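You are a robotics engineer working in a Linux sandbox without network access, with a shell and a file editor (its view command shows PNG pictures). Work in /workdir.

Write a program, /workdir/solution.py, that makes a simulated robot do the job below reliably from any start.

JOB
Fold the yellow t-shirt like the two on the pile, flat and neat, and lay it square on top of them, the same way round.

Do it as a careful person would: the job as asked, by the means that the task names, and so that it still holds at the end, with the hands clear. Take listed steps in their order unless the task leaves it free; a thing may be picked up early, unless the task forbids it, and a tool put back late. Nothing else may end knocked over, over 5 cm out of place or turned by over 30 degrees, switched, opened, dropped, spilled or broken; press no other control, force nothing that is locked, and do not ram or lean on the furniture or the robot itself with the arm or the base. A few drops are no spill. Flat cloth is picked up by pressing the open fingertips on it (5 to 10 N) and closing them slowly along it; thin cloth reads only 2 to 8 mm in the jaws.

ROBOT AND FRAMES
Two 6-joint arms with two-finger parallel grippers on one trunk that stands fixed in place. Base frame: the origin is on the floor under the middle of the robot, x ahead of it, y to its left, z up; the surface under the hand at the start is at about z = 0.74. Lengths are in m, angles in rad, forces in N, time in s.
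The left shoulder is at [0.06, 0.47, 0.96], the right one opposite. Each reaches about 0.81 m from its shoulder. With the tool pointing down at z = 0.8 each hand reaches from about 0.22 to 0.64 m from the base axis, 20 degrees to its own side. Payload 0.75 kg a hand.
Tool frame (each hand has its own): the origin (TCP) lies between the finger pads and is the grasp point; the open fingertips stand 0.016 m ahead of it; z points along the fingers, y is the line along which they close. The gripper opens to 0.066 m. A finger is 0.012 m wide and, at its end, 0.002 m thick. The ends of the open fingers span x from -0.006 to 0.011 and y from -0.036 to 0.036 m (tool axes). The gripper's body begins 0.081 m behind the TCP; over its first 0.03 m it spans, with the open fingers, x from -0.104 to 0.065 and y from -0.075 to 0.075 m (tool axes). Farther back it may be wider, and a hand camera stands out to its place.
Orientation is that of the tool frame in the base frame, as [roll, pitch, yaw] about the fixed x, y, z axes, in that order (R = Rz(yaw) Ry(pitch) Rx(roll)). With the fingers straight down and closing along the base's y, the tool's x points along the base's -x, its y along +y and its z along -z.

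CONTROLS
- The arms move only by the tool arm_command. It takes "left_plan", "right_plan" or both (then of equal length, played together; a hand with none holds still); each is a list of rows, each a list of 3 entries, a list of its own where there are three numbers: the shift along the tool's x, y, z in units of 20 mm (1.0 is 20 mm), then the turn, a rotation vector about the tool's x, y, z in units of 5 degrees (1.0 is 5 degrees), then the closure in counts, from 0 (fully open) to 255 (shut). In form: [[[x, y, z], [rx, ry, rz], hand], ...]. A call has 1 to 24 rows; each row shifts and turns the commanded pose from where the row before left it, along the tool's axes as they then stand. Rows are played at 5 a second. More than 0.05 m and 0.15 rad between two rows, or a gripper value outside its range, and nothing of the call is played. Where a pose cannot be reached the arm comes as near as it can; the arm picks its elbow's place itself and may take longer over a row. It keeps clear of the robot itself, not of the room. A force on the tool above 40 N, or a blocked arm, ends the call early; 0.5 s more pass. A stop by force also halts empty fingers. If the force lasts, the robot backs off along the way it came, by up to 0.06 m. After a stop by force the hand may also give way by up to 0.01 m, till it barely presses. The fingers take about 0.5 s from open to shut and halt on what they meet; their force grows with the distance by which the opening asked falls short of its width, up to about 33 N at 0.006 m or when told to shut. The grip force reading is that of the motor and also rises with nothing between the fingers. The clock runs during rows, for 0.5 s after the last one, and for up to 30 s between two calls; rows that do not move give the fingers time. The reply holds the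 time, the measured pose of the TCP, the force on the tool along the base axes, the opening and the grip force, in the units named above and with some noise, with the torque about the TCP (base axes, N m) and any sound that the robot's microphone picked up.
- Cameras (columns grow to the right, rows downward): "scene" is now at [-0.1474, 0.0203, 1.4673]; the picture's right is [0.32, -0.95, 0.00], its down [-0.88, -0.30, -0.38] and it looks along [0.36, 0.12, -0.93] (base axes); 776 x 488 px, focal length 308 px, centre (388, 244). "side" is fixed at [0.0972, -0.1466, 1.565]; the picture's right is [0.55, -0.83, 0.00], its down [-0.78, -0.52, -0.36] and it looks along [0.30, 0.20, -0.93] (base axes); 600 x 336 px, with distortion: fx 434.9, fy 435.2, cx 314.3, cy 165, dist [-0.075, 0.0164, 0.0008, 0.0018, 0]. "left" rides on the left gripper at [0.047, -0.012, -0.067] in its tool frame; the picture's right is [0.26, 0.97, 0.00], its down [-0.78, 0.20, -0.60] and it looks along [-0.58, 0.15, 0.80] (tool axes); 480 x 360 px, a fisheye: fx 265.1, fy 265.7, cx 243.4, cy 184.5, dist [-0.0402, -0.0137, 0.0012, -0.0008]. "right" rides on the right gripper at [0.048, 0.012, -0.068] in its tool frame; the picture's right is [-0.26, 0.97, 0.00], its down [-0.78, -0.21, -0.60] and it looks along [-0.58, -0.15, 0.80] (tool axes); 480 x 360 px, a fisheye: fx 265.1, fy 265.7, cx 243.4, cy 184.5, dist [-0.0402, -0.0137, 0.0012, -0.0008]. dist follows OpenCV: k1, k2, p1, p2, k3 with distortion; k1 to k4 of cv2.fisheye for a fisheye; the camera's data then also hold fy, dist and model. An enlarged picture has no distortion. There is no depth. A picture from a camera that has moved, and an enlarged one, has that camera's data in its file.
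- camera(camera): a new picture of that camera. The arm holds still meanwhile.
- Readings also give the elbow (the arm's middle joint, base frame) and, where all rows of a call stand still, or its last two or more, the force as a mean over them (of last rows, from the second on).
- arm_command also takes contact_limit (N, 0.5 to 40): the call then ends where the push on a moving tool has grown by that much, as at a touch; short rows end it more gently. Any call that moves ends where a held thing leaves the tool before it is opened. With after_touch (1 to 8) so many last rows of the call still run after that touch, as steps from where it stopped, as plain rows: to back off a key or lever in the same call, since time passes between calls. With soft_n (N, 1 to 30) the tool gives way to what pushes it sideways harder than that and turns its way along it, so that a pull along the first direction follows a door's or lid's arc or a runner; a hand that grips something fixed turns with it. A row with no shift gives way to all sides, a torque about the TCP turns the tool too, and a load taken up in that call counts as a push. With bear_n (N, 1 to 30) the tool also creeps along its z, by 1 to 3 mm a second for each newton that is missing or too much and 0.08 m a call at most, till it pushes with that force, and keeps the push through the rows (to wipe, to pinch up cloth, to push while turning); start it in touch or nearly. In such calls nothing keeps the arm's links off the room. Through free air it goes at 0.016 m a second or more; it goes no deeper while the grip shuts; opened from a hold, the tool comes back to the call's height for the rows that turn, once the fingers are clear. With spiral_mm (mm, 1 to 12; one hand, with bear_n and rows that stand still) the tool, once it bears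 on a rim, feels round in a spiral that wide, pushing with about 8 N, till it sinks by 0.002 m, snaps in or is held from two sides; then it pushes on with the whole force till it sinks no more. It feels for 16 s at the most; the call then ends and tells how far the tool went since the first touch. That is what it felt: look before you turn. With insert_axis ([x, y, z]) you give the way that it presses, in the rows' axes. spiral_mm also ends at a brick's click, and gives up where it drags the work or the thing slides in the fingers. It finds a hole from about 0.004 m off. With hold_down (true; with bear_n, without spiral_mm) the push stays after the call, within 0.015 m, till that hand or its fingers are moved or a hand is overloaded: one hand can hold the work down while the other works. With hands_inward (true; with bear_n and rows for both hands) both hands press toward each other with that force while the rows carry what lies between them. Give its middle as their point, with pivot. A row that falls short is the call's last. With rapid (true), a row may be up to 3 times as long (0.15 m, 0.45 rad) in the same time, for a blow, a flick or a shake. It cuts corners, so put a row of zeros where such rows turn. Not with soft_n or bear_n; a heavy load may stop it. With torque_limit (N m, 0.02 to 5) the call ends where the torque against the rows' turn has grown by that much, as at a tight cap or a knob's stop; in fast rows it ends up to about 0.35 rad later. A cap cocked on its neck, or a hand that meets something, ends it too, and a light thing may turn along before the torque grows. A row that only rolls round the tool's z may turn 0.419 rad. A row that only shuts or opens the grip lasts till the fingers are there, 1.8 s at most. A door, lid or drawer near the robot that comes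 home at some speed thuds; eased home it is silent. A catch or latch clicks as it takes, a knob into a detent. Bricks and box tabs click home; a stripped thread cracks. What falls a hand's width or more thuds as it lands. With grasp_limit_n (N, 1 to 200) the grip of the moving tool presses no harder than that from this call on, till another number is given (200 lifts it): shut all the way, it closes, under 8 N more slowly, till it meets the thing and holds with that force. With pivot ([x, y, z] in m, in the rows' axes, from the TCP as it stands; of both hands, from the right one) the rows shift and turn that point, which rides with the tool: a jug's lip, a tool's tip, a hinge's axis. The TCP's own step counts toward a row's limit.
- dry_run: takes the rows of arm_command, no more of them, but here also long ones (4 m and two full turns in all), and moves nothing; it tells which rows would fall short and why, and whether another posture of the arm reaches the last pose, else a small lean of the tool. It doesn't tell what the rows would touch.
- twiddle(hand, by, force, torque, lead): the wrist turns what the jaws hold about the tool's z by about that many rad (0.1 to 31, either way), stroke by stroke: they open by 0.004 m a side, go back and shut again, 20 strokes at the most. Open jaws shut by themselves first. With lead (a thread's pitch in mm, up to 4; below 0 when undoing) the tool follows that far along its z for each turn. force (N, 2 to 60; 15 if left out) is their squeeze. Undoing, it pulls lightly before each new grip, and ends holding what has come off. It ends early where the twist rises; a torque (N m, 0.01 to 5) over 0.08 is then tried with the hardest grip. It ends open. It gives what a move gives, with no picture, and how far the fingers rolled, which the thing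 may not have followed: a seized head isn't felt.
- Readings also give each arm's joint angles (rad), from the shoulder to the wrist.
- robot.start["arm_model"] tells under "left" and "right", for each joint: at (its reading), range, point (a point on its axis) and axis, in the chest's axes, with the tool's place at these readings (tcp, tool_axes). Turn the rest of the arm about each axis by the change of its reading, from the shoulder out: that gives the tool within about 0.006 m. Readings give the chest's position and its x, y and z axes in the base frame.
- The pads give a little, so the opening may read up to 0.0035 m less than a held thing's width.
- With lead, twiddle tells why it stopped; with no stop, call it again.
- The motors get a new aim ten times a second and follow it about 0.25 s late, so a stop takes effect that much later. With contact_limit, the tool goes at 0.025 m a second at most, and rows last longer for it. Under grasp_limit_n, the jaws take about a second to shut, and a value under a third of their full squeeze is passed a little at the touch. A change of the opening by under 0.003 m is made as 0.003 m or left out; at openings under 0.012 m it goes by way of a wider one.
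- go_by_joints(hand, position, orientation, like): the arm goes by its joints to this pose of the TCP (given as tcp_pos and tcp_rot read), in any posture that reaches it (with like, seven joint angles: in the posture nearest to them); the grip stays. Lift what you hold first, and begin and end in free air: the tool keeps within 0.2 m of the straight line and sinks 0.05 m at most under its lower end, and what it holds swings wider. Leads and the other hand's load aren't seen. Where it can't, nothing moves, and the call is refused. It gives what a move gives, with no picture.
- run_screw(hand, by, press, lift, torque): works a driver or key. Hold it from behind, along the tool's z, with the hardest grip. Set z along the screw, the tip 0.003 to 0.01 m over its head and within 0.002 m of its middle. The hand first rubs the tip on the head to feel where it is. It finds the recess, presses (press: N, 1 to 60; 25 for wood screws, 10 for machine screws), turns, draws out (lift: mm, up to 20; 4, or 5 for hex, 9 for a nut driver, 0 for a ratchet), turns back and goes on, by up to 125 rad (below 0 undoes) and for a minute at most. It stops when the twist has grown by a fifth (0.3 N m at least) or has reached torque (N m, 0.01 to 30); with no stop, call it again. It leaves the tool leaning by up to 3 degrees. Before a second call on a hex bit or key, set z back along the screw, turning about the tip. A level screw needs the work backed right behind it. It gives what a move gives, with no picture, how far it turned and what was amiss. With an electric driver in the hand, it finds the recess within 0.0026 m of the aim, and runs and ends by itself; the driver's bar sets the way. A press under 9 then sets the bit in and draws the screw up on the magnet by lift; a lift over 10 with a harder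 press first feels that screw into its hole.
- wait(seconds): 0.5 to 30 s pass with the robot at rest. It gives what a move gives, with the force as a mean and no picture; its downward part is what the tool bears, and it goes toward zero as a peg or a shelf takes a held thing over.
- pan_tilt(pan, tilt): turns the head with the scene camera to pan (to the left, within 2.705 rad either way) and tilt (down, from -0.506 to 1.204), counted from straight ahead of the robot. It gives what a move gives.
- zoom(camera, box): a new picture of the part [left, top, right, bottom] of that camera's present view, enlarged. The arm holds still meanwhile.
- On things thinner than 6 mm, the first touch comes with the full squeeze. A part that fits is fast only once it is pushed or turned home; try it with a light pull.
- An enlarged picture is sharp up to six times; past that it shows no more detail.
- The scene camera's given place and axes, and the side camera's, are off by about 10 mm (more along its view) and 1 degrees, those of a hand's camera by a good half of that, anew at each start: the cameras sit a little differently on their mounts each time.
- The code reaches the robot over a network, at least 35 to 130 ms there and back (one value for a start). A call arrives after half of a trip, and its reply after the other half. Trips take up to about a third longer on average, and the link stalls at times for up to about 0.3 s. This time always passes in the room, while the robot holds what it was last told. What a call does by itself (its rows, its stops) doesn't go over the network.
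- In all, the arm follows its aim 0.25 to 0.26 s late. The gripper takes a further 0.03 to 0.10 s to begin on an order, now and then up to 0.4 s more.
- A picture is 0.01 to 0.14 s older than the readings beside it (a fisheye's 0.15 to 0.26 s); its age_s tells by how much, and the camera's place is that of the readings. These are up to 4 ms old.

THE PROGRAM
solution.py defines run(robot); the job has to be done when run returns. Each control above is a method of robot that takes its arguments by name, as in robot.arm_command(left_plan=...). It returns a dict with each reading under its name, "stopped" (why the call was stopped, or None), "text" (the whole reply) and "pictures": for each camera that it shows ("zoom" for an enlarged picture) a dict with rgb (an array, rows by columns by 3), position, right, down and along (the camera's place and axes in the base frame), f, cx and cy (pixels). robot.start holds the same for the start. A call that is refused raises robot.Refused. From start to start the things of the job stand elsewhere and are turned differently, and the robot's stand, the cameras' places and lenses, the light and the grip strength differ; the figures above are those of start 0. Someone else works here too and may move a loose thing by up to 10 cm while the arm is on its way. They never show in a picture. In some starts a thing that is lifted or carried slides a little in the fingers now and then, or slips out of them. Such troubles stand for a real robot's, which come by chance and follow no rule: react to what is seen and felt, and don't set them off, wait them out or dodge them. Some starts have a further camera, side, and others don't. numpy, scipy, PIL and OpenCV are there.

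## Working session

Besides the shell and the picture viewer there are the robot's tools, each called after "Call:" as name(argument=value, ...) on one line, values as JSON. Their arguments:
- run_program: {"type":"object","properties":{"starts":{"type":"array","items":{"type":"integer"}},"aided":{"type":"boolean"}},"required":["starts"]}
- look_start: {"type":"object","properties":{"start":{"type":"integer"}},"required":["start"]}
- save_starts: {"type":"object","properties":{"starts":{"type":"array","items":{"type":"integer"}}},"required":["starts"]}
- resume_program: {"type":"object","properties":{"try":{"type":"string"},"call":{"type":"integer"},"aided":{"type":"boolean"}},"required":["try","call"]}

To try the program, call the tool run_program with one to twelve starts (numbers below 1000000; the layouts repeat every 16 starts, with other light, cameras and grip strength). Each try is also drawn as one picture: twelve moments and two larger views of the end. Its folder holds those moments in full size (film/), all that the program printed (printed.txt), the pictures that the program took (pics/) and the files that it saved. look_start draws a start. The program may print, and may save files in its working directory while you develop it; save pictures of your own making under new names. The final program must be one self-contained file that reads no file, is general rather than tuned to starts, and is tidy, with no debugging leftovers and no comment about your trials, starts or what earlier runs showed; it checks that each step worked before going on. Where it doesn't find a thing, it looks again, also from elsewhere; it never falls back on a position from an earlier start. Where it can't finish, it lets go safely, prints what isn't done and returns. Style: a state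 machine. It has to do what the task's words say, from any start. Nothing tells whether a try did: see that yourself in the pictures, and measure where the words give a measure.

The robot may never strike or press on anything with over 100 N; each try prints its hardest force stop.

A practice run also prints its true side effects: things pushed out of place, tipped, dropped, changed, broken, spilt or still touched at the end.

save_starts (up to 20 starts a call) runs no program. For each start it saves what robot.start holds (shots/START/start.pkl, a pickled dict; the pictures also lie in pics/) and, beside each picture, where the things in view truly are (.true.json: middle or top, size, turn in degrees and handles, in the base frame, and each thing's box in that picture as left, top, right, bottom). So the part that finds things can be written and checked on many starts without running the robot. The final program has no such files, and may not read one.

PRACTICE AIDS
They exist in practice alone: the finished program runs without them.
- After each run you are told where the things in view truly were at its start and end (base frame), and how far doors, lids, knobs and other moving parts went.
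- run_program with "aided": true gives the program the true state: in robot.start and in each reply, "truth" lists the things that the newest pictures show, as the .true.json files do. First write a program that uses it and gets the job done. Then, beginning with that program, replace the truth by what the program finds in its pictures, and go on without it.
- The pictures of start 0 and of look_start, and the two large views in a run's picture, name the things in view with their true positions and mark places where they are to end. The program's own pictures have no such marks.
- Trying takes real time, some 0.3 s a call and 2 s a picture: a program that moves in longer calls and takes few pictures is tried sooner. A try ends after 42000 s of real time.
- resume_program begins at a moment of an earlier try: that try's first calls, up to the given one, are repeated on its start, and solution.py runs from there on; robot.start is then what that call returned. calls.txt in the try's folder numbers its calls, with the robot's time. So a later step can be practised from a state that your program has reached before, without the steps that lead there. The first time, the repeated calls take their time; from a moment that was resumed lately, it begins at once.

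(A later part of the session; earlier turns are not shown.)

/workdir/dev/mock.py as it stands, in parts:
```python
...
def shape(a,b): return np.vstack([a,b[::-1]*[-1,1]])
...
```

View /workdir/tmp/a.jpg

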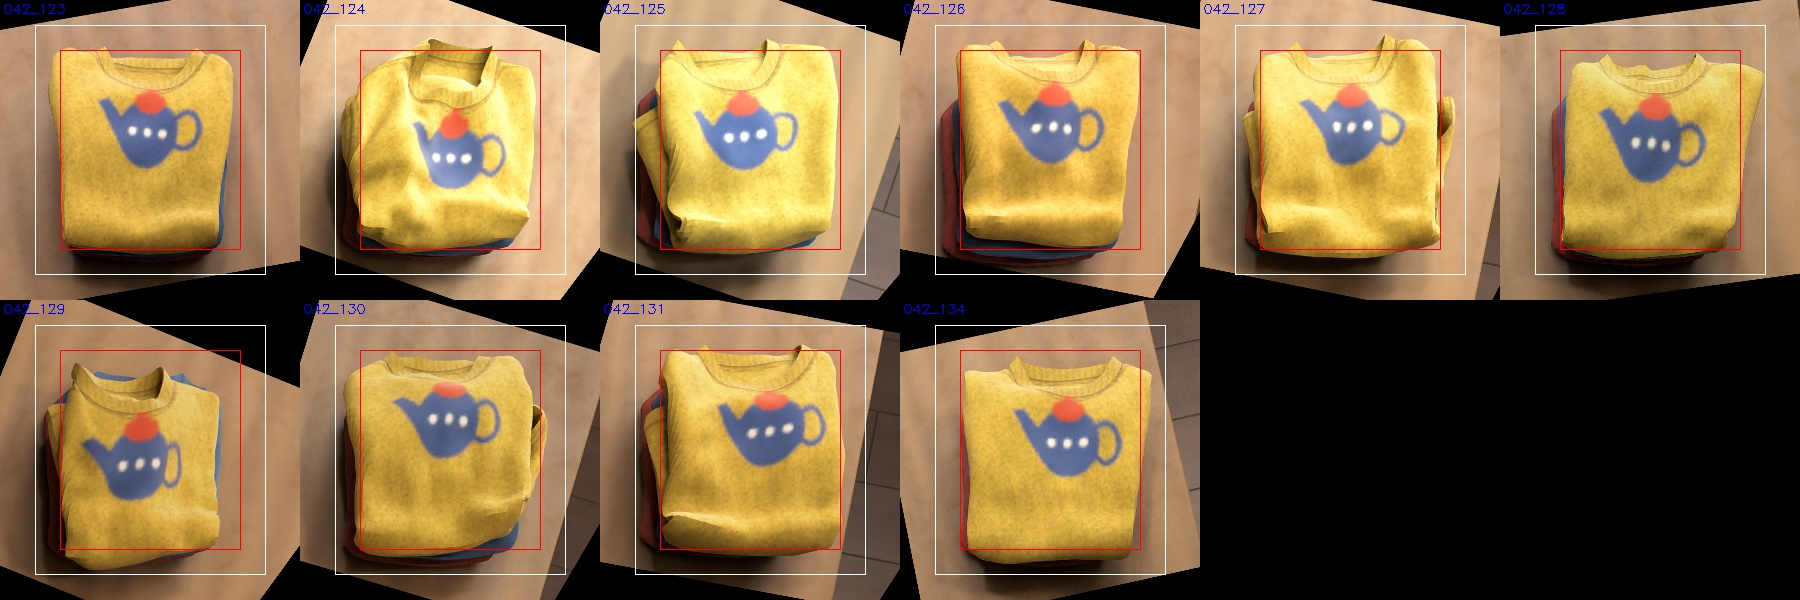

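```bash
cd /workdir; for s in 135 136; do grep "   hem\|   collar\|   spot\|upper" runs/042_start$s/log.txt | sed -n 3,8p | cut -c1-110; done; python3 - <<'E'
import cv2,numpy as np,glob
R=[]
for s,ids in ((135,(1,2,3,4,5)),(136,(1,2,3,4,5))):
    fs=sorted(glob.glob(f'/workdir/runs/042_start{s}/v*.jpg')); a=[cv2.imread(fs[i]) for i in ids]
    a=[cv2.resize(x,(340,int(x.shape[0]*340/x.shape[1])),interpolation=cv2.INTER_AREA) for x in a]
    R.append(np.hstack([np.pad(x,((0,340-x.shape[0]),(0,0),(0,0))) for x in a]))
cv2.imwrite('/workdir/tmp/a.jpg',np.vstack(R))
E
```

```text
   spot [0.51 0.07] [0.996 0.087]
   hem 0.65 area 0.085 print True frame [0.696 0.089] [-0.997 -0.074]
   upper 0.61
   upper 0.61
   spot [0.51 0.07] [0.996 0.087]
   hem 0.53 area 0.044 print False frame [0.17  0.063] [0.995 0.099]
   spot [0.53 0.18] [1. 0.]
   hem 0.97 area 0.093 print True frame [0.704 0.181] [-0.999  0.047]
   collar 0.0039 at [0.003 0.06 ] [-0.999  0.047]
   upper 0.57
   upper 0.57
   spot [0.53 0.18] [1. 0.]
```

View /workdir/tmp/a.jpg

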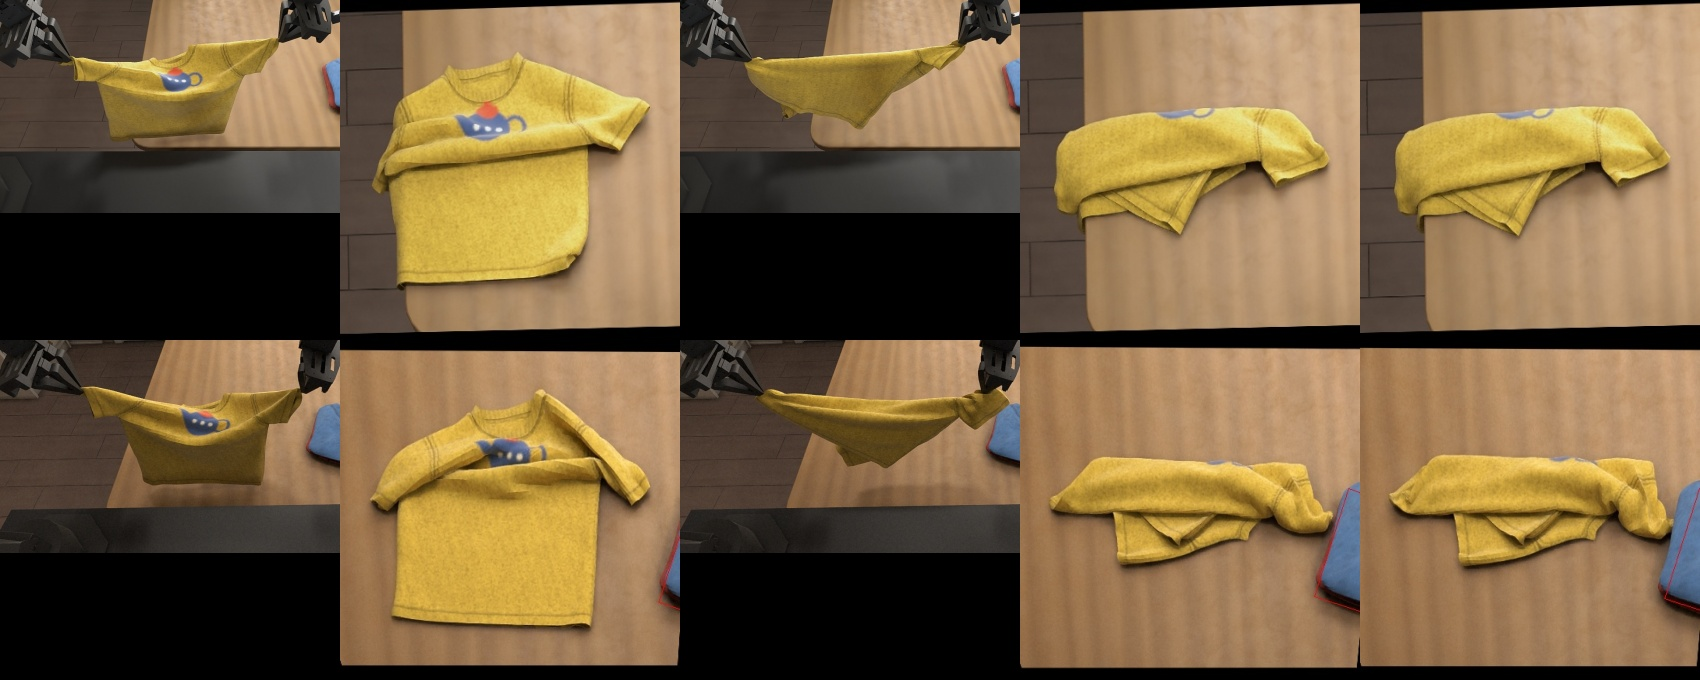

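```bash
cd /workdir; wc -l dev/src/*; ls dev; ls runs | tail -5
```

```text
  334 dev/src/a_base.py
  107 dev/src/b_camera.py
  120 dev/src/c_scene.py
  173 dev/src/d_shirt.py
  209 dev/src/e_plan.py
  571 dev/src/f_machine.py
   89 dev/src/z_debug.py
 1603 total
__pycache__
both.py
build.py
ed.py
film.py
hv.py
last.sh
layouts.py
lib0.py
mock.py
off.py
pick.py
rows.py
seq.sh
shape.py
show.sh
sol.py
src
src_012
src_013
src_019
src_020
src_025
src_026
src_032
src_038
src_039
src_042
stack.py
x_cal.py
x_e.py
x_par.py
x_run.py
x_var.py
042_start130
042_start131
042_start134
042_start135
042_start136
```

```bash
cd /workdir; cat dev/src/a_base.py dev/src/b_camera.py
```

```text
"""Spread a crumpled t-shirt, fold it like the shirts on the pile and lay it on top of them.

The shirt is hung from two far ends till it falls open, and laid face up. Both hands then take it
along one of its two long creases and lay it down in a zigzag, which tucks both sides and sleeves
under. This strip is lifted by its middle, so that it hangs folded in half, and laid on the pile.
A pile that not both hands can reach is slid nearer first, and back at the end. Each step starts
from a new picture, and each result is measured before the next step begins.
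"""
import itertools
from collections import namedtuple

import cv2
import numpy as np
from scipy import ndimage
from scipy.optimize import least_squares
from scipy.spatial import cKDTree
from scipy.spatial.transform import Rotation
from scipy.stats import siegelslopes

HANDS = ("left", "right")
UP = np.array([0.0, 0.0, 1.0])
TABLE_Z = 0.74
PILE_HEIGHT, PACKET_HEIGHT = 0.04, 0.032     # of the two shirts on the pile, and of a freshly folded one

# The robot.
SHOULDER = {"left": np.array([0.06, 0.47, 0.96]), "right": np.array([0.06, -0.47, 0.96])}
UPPER_ARM, FOREARM = 0.3058, 0.300
LOWEST_UPPER_ARM = np.radians(9.7)
FINGERTIP = np.array([0.002, 0.0, 0.016])       # from the TCP, tool axes
WRIST = np.array([-0.002, 0.0, -0.2157])        # from the fingertip, tool axes
FULL_OPENING = 0.066
ANY_CLOTH, FOUR_LAYERS = 0.0006, 0.004          # the least openings at which the shut fingers hold so much
DECK_X, DECK_Z = 0.175, 0.84                    # front edge and top of the robot's own deck
STEEPEST_PITCH = 0.8
FARTHEST_ROLLS = (2.0, 2.85)                    # of the forearm and of the hand
FASTEST_BEND = 0.22                             # of an elbow in one row; faster, the shoulder lags and the hand dips
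# Outer points of a hand, from the fingertip in tool axes.
HAND_HULL = np.array([[x, y * side, z] for side in (-1, 1) for x, y, z in (
    (0.018, 0.030, -0.040), (-0.018, 0.030, -0.040), (0.030, 0.045, -0.070), (-0.030, 0.045, -0.070),
    (0.035, 0.075, -0.097), (-0.035, 0.075, -0.097), (0.063, 0.020, -0.076), (0.040, 0.075, -0.130),
    (-0.080, 0.025, -0.100), (-0.125, 0.025, -0.105), (-0.125, 0.025, -0.150), (-0.045, 0.040, -0.216),
    (0.045, 0.040, -0.216))])


class StepFailed(Exception):
    """A step did not work; the state machine lets go and looks again."""


class NotFound(StepFailed):
    """Something is not in view; the state machine looks again from another pose of the head."""


class OutOfReach(StepFailed):
    """The hands cannot both take the shirt; the state machine draws it nearer with one of them."""


# ---------------------------------------------------------------- geometry

def unit(v):
    v = np.asarray(v, float)
    return v / np.linalg.norm(v)


def heading(angle):
    return np.array([np.cos(angle), np.sin(angle)])


def angle_of(v):
    return np.arctan2(v[1], v[0])


def left_of(v):
    return np.array([-v[1], v[0]])


def wrap(angle, period=2 * np.pi):
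    return (angle + period / 2) % period - period / 2


def at(xy, height):
    """The point that lies so high over a place on the table."""
    return np.array([xy[0], xy[1], TABLE_Z + height])


def depth_in(polygon, points):
    """How far points lie inside a convex polygon (below zero: outside)."""
    edges = np.roll(polygon, -1, axis=0) - polygon
    normals = np.stack([-edges[:, 1], edges[:, 0]], 1) / np.linalg.norm(edges, axis=1)[:, None]
    if (polygon.mean(0) - polygon[0]) @ normals[0] < 0:
        normals = -normals
    return (np.asarray(points)[..., :2] @ normals.T - (polygon * normals).sum(1)).min(-1)


class Frame:
    """Axes on the table: v runs from a garment's collar toward its hem, u across it."""

    def __init__(self, origin, along):
        self.origin = np.asarray(origin, float)
        self.v = unit(along)
        self.u = left_of(self.v)

    def world(self, uv):
        return self.origin + np.asarray(uv, float) @ np.array([self.u, self.v])

    def local(self, xy):
        return (np.asarray(xy)[..., :2] - self.origin) @ np.array([self.u, self.v]).T


# ---------------------------------------------------------------- reach

def tool_rotation(yaw, pitch=0.0):
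    """Fingers down, closing across the heading yaw, and pitched to point along that heading."""
    return Rotation.from_euler("ZY", [yaw, np.pi - pitch])


def azimuth(hand, point):
    return angle_of(np.asarray(point)[:2] - SHOULDER[hand][:2])


def wrist_range(height):
    """How far from the shoulder's axis the wrist gets at a height over the shoulder."""
    straight = np.sqrt(np.maximum((UPPER_ARM + FOREARM - 0.005) ** 2 - height ** 2, 0))
    drop = np.maximum(UPPER_ARM * np.sin(LOWEST_UPPER_ARM) - height, 0)
    bent = UPPER_ARM * np.cos(LOWEST_UPPER_ARM) + np.sqrt(np.maximum(FOREARM ** 2 - drop ** 2, 0))
    return np.minimum(straight, bent)


def reach_margin(hand, tip, rot):
    wrist = tip + rot.apply(WRIST) - SHOULDER[hand]
    return wrist_range(wrist[..., 2]) - np.hypot(wrist[..., 0], wrist[..., 1])


def elbow_bend(hand, tip, rot):
    way = np.linalg.norm(tip + rot.apply(WRIST) - SHOULDER[hand])
    return 2 * np.arccos(min(way / (UPPER_ARM + FOREARM), 1.0))


def longest_tilt(height):
    """The tool's tilt that reaches farthest with the hand still clear of the table."""
    return np.interp(height, [0.0, 0.02, 0.06, 0.25], [STEEPEST_PITCH, 0.9, 1.1, 1.5])


def best_margin(hand, xy, height):
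    """The reach to spare at places over the table when the tool tilts as far as it may."""
    tilt = longest_tilt(height)
    wrist_height = TABLE_Z + height - WRIST[2] * np.cos(tilt) - SHOULDER[hand][2]
    limit = wrist_range(wrist_height) - WRIST[2] * np.sin(tilt)
    return limit - np.linalg.norm(np.asarray(xy) - SHOULDER[hand][:2], axis=-1)


def within_reach(hand, tip):
    """A point that lies a little beyond a hand's reach, drawn in toward its shoulder."""
    missing = np.clip(0.003 - best_margin(hand, tip[:2], tip[2] - TABLE_Z), 0.0, 0.03)
    return tip - np.r_[missing * heading(azimuth(hand, tip)), 0.0]


def leaned(hand, tip, rot):
    """The orientation nearest to rot in which the hand reaches tip."""
    if reach_margin(hand, tip, rot) >= 0:
        return rot
    tilt = longest_tilt(tip[2] - TABLE_Z)
    goal = np.r_[heading(azimuth(hand, tip)) * np.sin(tilt), -np.cos(tilt)]
    fingers = rot.apply(UP)
    turn = unit(np.cross(fingers, goal) + 1e-9) * np.arccos(np.clip(fingers @ goal, -1, 1))
    options = Rotation.from_rotvec(np.linspace(0, 1, 41)[:, None] * turn) * rot
    reached = np.flatnonzero(reach_margin(hand, tip, options) >= 0)
    if not len(reached):
        raise StepFailed(f"the {hand} hand cannot reach {np.round(tip, 3)}")
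    return options[int(reached[0])]


def swung(hand, tip, rot):
    """The least turn of rot about the vertical with which the hand reaches tip, or comes nearest to it."""
    turn = wrap(azimuth(hand, tip) - angle_of(rot.apply(UP)))
    options = Rotation.from_rotvec(np.linspace(0, turn, 41)[:, None] * UP) * rot
    return options[int(np.minimum(reach_margin(hand, tip, options), 0.002).argmax())]


def forearm_points(hand, tip, rot):
    """Points on the forearm's axis, from the wrist to the elbow, which stands upward."""
    wrist = tip + rot.apply(WRIST)
    way = wrist - SHOULDER[hand]
    along = (UPPER_ARM ** 2 - FOREARM ** 2 + way @ way) / (2 * np.linalg.norm(way))
    rise = np.sqrt(max(UPPER_ARM ** 2 - along ** 2, 0))
    elbow = SHOULDER[hand] + along * unit(way) + rise * unit(UP - way * way[2] / (way @ way))
    return np.linspace(wrist, elbow, 16)


def untwisted(hand, tip, rot):
    """rot, turned toward straight down as far as the two rolling joints of the wrist need to keep off their ends."""
    fingers = rot.apply(UP)
    turn = unit(np.cross(fingers, -UP) + 1e-9) * np.arccos(np.clip(-fingers[2], -1, 1))
    for share in np.linspace(0, 1, 31):
        option = Rotation.from_rotvec(share * turn) * rot
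        wrist, *_, elbow = forearm_points(hand, tip, option)
        along, beside = unit(wrist - elbow), np.r_[left_of(heading(azimuth(hand, wrist))), 0.0]
        bend = np.array([np.cross(beside, along), beside, along]) @ option.as_matrix()
        if abs(angle_of(bend[:, 2])) < FARTHEST_ROLLS[0] and abs(angle_of(-bend[2])) < FARTHEST_ROLLS[1]:
            return option
    return rot


def hand_points(tip, rot):
    return tip + rot.apply(HAND_HULL)


def depth_in_deck(points):
    return np.minimum(DECK_X + 0.018 - points[..., 0], DECK_Z + 0.015 - points[..., 2]).max(-1)


def feasible(hand, tip, rot):
    """The orientation nearest to rot in which the hand reaches tip and leans clear of the robot's deck."""
    for lean in np.arange(0, 1.1, 0.03):
        option = leaned(hand, tip, untwisted(hand, tip, Rotation.from_rotvec([0, lean, 0]) * rot))
        if depth_in_deck(hand_points(tip, option)) < 0:
            return option
    raise StepFailed(f"the {hand} hand would touch the robot's deck")


def hands_gap(first, second):
    """The free distance between two hands, each given as (tip, rot), along the line between them."""
    a, b = hand_points(*first), hand_points(*second)
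    line = unit((b.mean(0) - a.mean(0)) * [1, 1, 0])
    return (b @ line).min() - (a @ line).max()


def forearms_gap(poses):
    """How near a forearm's axis comes to the other hand; poses maps both hands to (tip, rot)."""
    return min(cKDTree(forearm_points(one, *poses[one])).query(hand_points(*poses[other]))[0].min()
               for one, other in (HANDS, HANDS[::-1]))


# ---------------------------------------------------------------- arms

Waypoint = namedtuple("Waypoint", "tip rot opening", defaults=(None, None, None))


class Arms:
    """Moves both hands through fingertip waypoints and keeps track of what they were told."""

    def __init__(self, robot):
        self.robot = robot
        self.reading = robot.start
        self.offset = {hand: np.zeros(3) for hand in HANDS}
        self.aim = {hand: self.measured(hand) for hand in HANDS}

    def shift_readings(self, offsets):
        """Takes into account that the fingertips truly lie beside where they are read."""
        for hand, offset in offsets.items():
            self.offset[hand] = self.offset[hand] + np.r_[offset, 0.0]
            self.aim[hand] = self.aim[hand]._replace(tip=self.aim[hand].tip + np.r_[offset, 0.0])

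    def measured(self, hand):
        rot = Rotation.from_euler("xyz", self.reading[f"{hand}_tcp_rot"])
        tip = np.array(self.reading[f"{hand}_tcp_pos"]) + rot.apply(FINGERTIP) + self.offset[hand]
        return Waypoint(tip, rot, self.reading[f"{hand}_opening"])

    def lag(self, hand):
        return self.measured(hand).tip - self.aim[hand].tip

    def height(self, hand):
        return self.measured(hand).tip[2] - TABLE_Z

    def holds(self, hand, least=ANY_CLOTH):
        return self.aim[hand].opening < 0.001 and self.measured(hand).opening > least

    def span(self):
        return np.linalg.norm(self.measured("left").tip - self.measured("right").tip)

    def restate_aim(self, hand):
        """Tells a hand its aim outright: rows only add to the robot's own aim, which a stop may have shifted."""
        tip, rot, _ = self.aim[hand]
        self.reading = self.robot.go_by_joints(
            hand=hand, position=(tip - self.offset[hand] - rot.apply(FINGERTIP)).tolist(),
            orientation=rot.as_euler("xyz").tolist(), like=self.robot.start[f"{hand}_joint angles"])
        log("   restated", hand, self.lag(hand), self.reading["stopped"])  #D

    def move(self, routes, speed=0.24):
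        """Routes maps hands to equally many waypoints; what a waypoint leaves out is kept."""
        last = {hand: self.aim[hand] for hand in routes}
        steps = []
        for targets in zip(*routes.values()):
            goal = {hand: Waypoint(*(old if new is None else new for old, new in zip(last[hand], target)))
                    for hand, target in zip(routes, targets)}
            steps += self._between(last, goal, speed * 0.2)
            last = goal
        last = {hand: self.aim[hand] for hand in routes}
        rows = []
        for step in steps:
            goal = {}
            for hand, (tip, rot, opening) in step.items():
                tip = within_reach(hand, tip - self.offset[hand])
                goal[hand] = Waypoint(tip + self.offset[hand], feasible(hand, tip, rot), opening)
            bending = max(abs(elbow_bend(hand, *goal[hand][:2]) - elbow_bend(hand, *last[hand][:2])) for hand in goal)
            rows += self._between(last, goal, 0.0485, bending / FASTEST_BEND)
            last = goal
        for first in range(0, len(rows), 24):
            self._play(rows[first:first + 24])

    @staticmethod
    def _between(start, goal, longest, fewest=1):
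        turns = {hand: (start[hand].rot.inv() * goal[hand].rot).as_rotvec() for hand in goal}
        count = max(fewest, 1)
        for hand, turn in turns.items():
            way = np.linalg.norm(goal[hand].tip - start[hand].tip)
            angle = np.linalg.norm(turn)
            count = max(count, (way + 0.016 * angle) / 0.0495, way / longest - 1e-6, angle / 0.147)
        count = int(np.ceil(count))
        return [{hand: Waypoint(start[hand].tip + (goal[hand].tip - start[hand].tip) * share,
                                start[hand].rot * Rotation.from_rotvec(turn * share), goal[hand].opening)
                 for hand, turn in turns.items()} for share in np.arange(1, count + 1) / count]

    def _play(self, rows):
        plans = {}
        for hand in rows[0]:
            plan, old = [], self.aim[hand]
            for new in (row[hand] for row in rows):
                shift = new.tip - new.rot.apply(FINGERTIP) - old.tip + old.rot.apply(FINGERTIP)
                closure = np.clip(255 * (1 - new.opening / FULL_OPENING), 0, 255)
                plan.append([(old.rot.inv().apply(shift) / 0.02).tolist(),
                             ((old.rot.inv() * new.rot).as_rotvec() / np.radians(5)).tolist(), int(closure)])
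                old = new
            plans[f"{hand}_plan"] = plan
        self.reading = self.robot.arm_command(**plans)
        self.aim.update(rows[-1])
        log_move(self, rows)  #D
        missing = max(np.linalg.norm(self.lag(hand)) for hand in rows[0])
        if self.reading["stopped"] or "short by" in self.reading["text"] or missing > 0.05:
            log("   TEXT", [l for l in self.reading["text"].splitlines() if not l.startswith(("left", "right_", "right j", "chest", "head")) or "reach" in l])  #D
            for hand in rows[0]:
                reached = self.measured(hand)
                self.aim[hand] = reached if reached.opening > 0.009 else reached._replace(opening=self.aim[hand].opening)
            if self.reading["stopped"] or missing > 0.025:
                raise StepFailed(self.reading["stopped"] or "a hand fell short of its way")
# ---------------------------------------------------------------- camera

class View:
    """A picture with its camera, whose place and axes carry the correction found for them."""

    def __init__(self, picture, correction=np.zeros(6)):
        self.picture = picture
        self.rgb = picture["rgb"]
        self.position = np.asarray(picture["position"]) + correction[:3]
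        axes = np.array([picture["right"], picture["down"], picture["along"]], float)
        self.axes = Rotation.from_rotvec(correction[3:]).apply(axes)
        self.focal = picture["f"]
        self.centre = np.array([picture["cx"], picture["cy"]])

    def pixel(self, points):
        seen = (np.asarray(points) - self.position) @ self.axes.T
        return self.centre + self.focal * seen[..., :2] / seen[..., 2:]

    def pixels_per_metre(self, point):
        return self.focal / ((point - self.position) @ self.axes[2])

    def ray(self, pixels):
        return self.axes[2] + (np.asarray(pixels) - self.centre) / self.focal @ self.axes[:2]

    def place(self, pixels, height):
        """Where pixels lie on the level that is so high over the table."""
        ray = self.ray(pixels)
        return self.position[:2] + ray[..., :2] * (TABLE_Z + height - self.position[2]) / ray[..., 2:]

    def sample(self, points):
        """The colours at a grid of points; black where the picture does not reach."""
        pixels = self.pixel(points).astype(np.float32)
        return cv2.remap(self.rgb, pixels[..., 0], pixels[..., 1], cv2.INTER_LINEAR)


class Plan:
    """A picture redrawn as seen from straight above, on one level over the table."""

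    def __init__(self, view, centre, half, cell, height=0.005):
        self.view, self.centre, self.cell = view, np.asarray(centre, float), cell
        self.count = int(half / cell)
        steps = (self.count - np.arange(2 * self.count)) * cell
        self.xy = np.stack(np.meshgrid(centre[0] + steps, centre[1] + steps, indexing="ij"), -1)
        self.rgb = view.sample(np.dstack([self.xy, np.full(self.xy.shape[:2], TABLE_Z + height)]))

    def world(self, pixels):
        return self.centre + (self.count - np.asarray(pixels)[..., ::-1]) * self.cell

    def pixel(self, xy):
        return (self.count - (np.asarray(xy)[..., :2] - self.centre) / self.cell)[..., ::-1]

    def read(self, image, xy):
        column, row = np.moveaxis(self.pixel(xy), -1, 0)
        return ndimage.map_coordinates(image, [row, column], order=1, mode="nearest")

    def fill(self, polygon):
        mask = np.zeros(self.xy.shape[:2], np.uint8)
        return cv2.fillPoly(mask, [np.round(self.pixel(polygon)).astype(np.int32)], 1) > 0


def find_fingertip(view, hand):
    """The pixel of the shut fingers' point, a dark wedge near where the hand is read; or None."""
    cell, reach, radius = 0.0005, 160, 50
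    expected = view.pixel(hand.tip)
    ahead = unit(expected - view.pixel(hand.tip - 0.03 * hand.rot.apply(UP)))
    axes = np.array([ahead, left_of(ahead)]) * cell * view.pixels_per_metre(hand.tip)
    grid = np.stack(np.meshgrid(*[np.arange(-reach, reach + 1)] * 2), -1)
    pixels = (expected + grid @ axes).astype(np.float32)
    patch = cv2.remap(view.rgb, pixels[..., 0], pixels[..., 1], cv2.INTER_LINEAR, borderMode=cv2.BORDER_REPLICATE)
    bright = patch.max(2)
    dark = (bright < 0.55 * np.median(bright[:, reach:])).astype(np.uint8)
    outline = largest_contour(cv2.morphologyEx(dark, cv2.MORPH_OPEN, np.ones((3, 3), np.uint8)))
    if not len(outline):
        return None
    dark = cv2.fillPoly(np.zeros(dark.shape, np.float32), [outline], 1.0)
    x, y = np.meshgrid(*[np.arange(-radius, radius + 1)] * 2)
    distance, bearing = np.hypot(x, y), np.degrees(np.abs(np.arctan2(y, x)))
    inside, around = (distance <= radius) & (bearing > 160), (distance <= radius) & (bearing < 135)
    weights = (inside / inside.sum() - 3 * around / around.sum()) / (0.5 + distance / radius)
    fit = cv2.filter2D(dark, -1, (weights / weights[inside].sum()).astype(np.float32))[radius:-radius, radius:-radius]
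    if fit.max() < 0.75:
        return None
    best = max(grid[radius:-radius, radius:-radius][fit >= 0.75], key=lambda place: place[0])
    point = grid[(np.linalg.norm(grid - best, axis=-1) < radius) & (dark > 0)]
    return expected + (point[point[:, 0] >= point[:, 0].max() - 3].mean(0) - [1, 0]) @ axes


def solve_camera(sightings):
    """The camera's correction and each hand's own offset, from four or more sightings that agree; or None.

    A sighting is (hand, tip, picture, pixel).
    """
    def misfit(x, used):
        errors = []
        for hand, tip, picture, pixel in used:
            view = View(picture, x[:6])
            offset = x[6:8] if hand == "left" else x[8:]
            errors += list((view.pixel(tip + np.r_[offset, 0]) - pixel) / view.pixels_per_metre(tip) / 0.002)
        return np.r_[errors, x[:3] / 0.012, x[3:6] / 0.02, x[6:] / 0.004]

    for count in range(len(sightings), 3, -1):
        fit = min((least_squares(misfit, np.zeros(10), x_scale=0.01, args=(used,))
                   for used in itertools.combinations(sightings, count)), key=lambda fit: fit.cost)
        log("   camera", count, fit.x, f"cost {fit.cost:.1f} worst {np.abs(fit.fun[:-10]).max() * 2:.1f} mm")  #D
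        if np.abs(fit.fun[:-10]).max() < 2.5 and fit.cost < 20:
            return fit.x[:6], {"left": fit.x[6:8], "right": fit.x[8:]}
    return None
```

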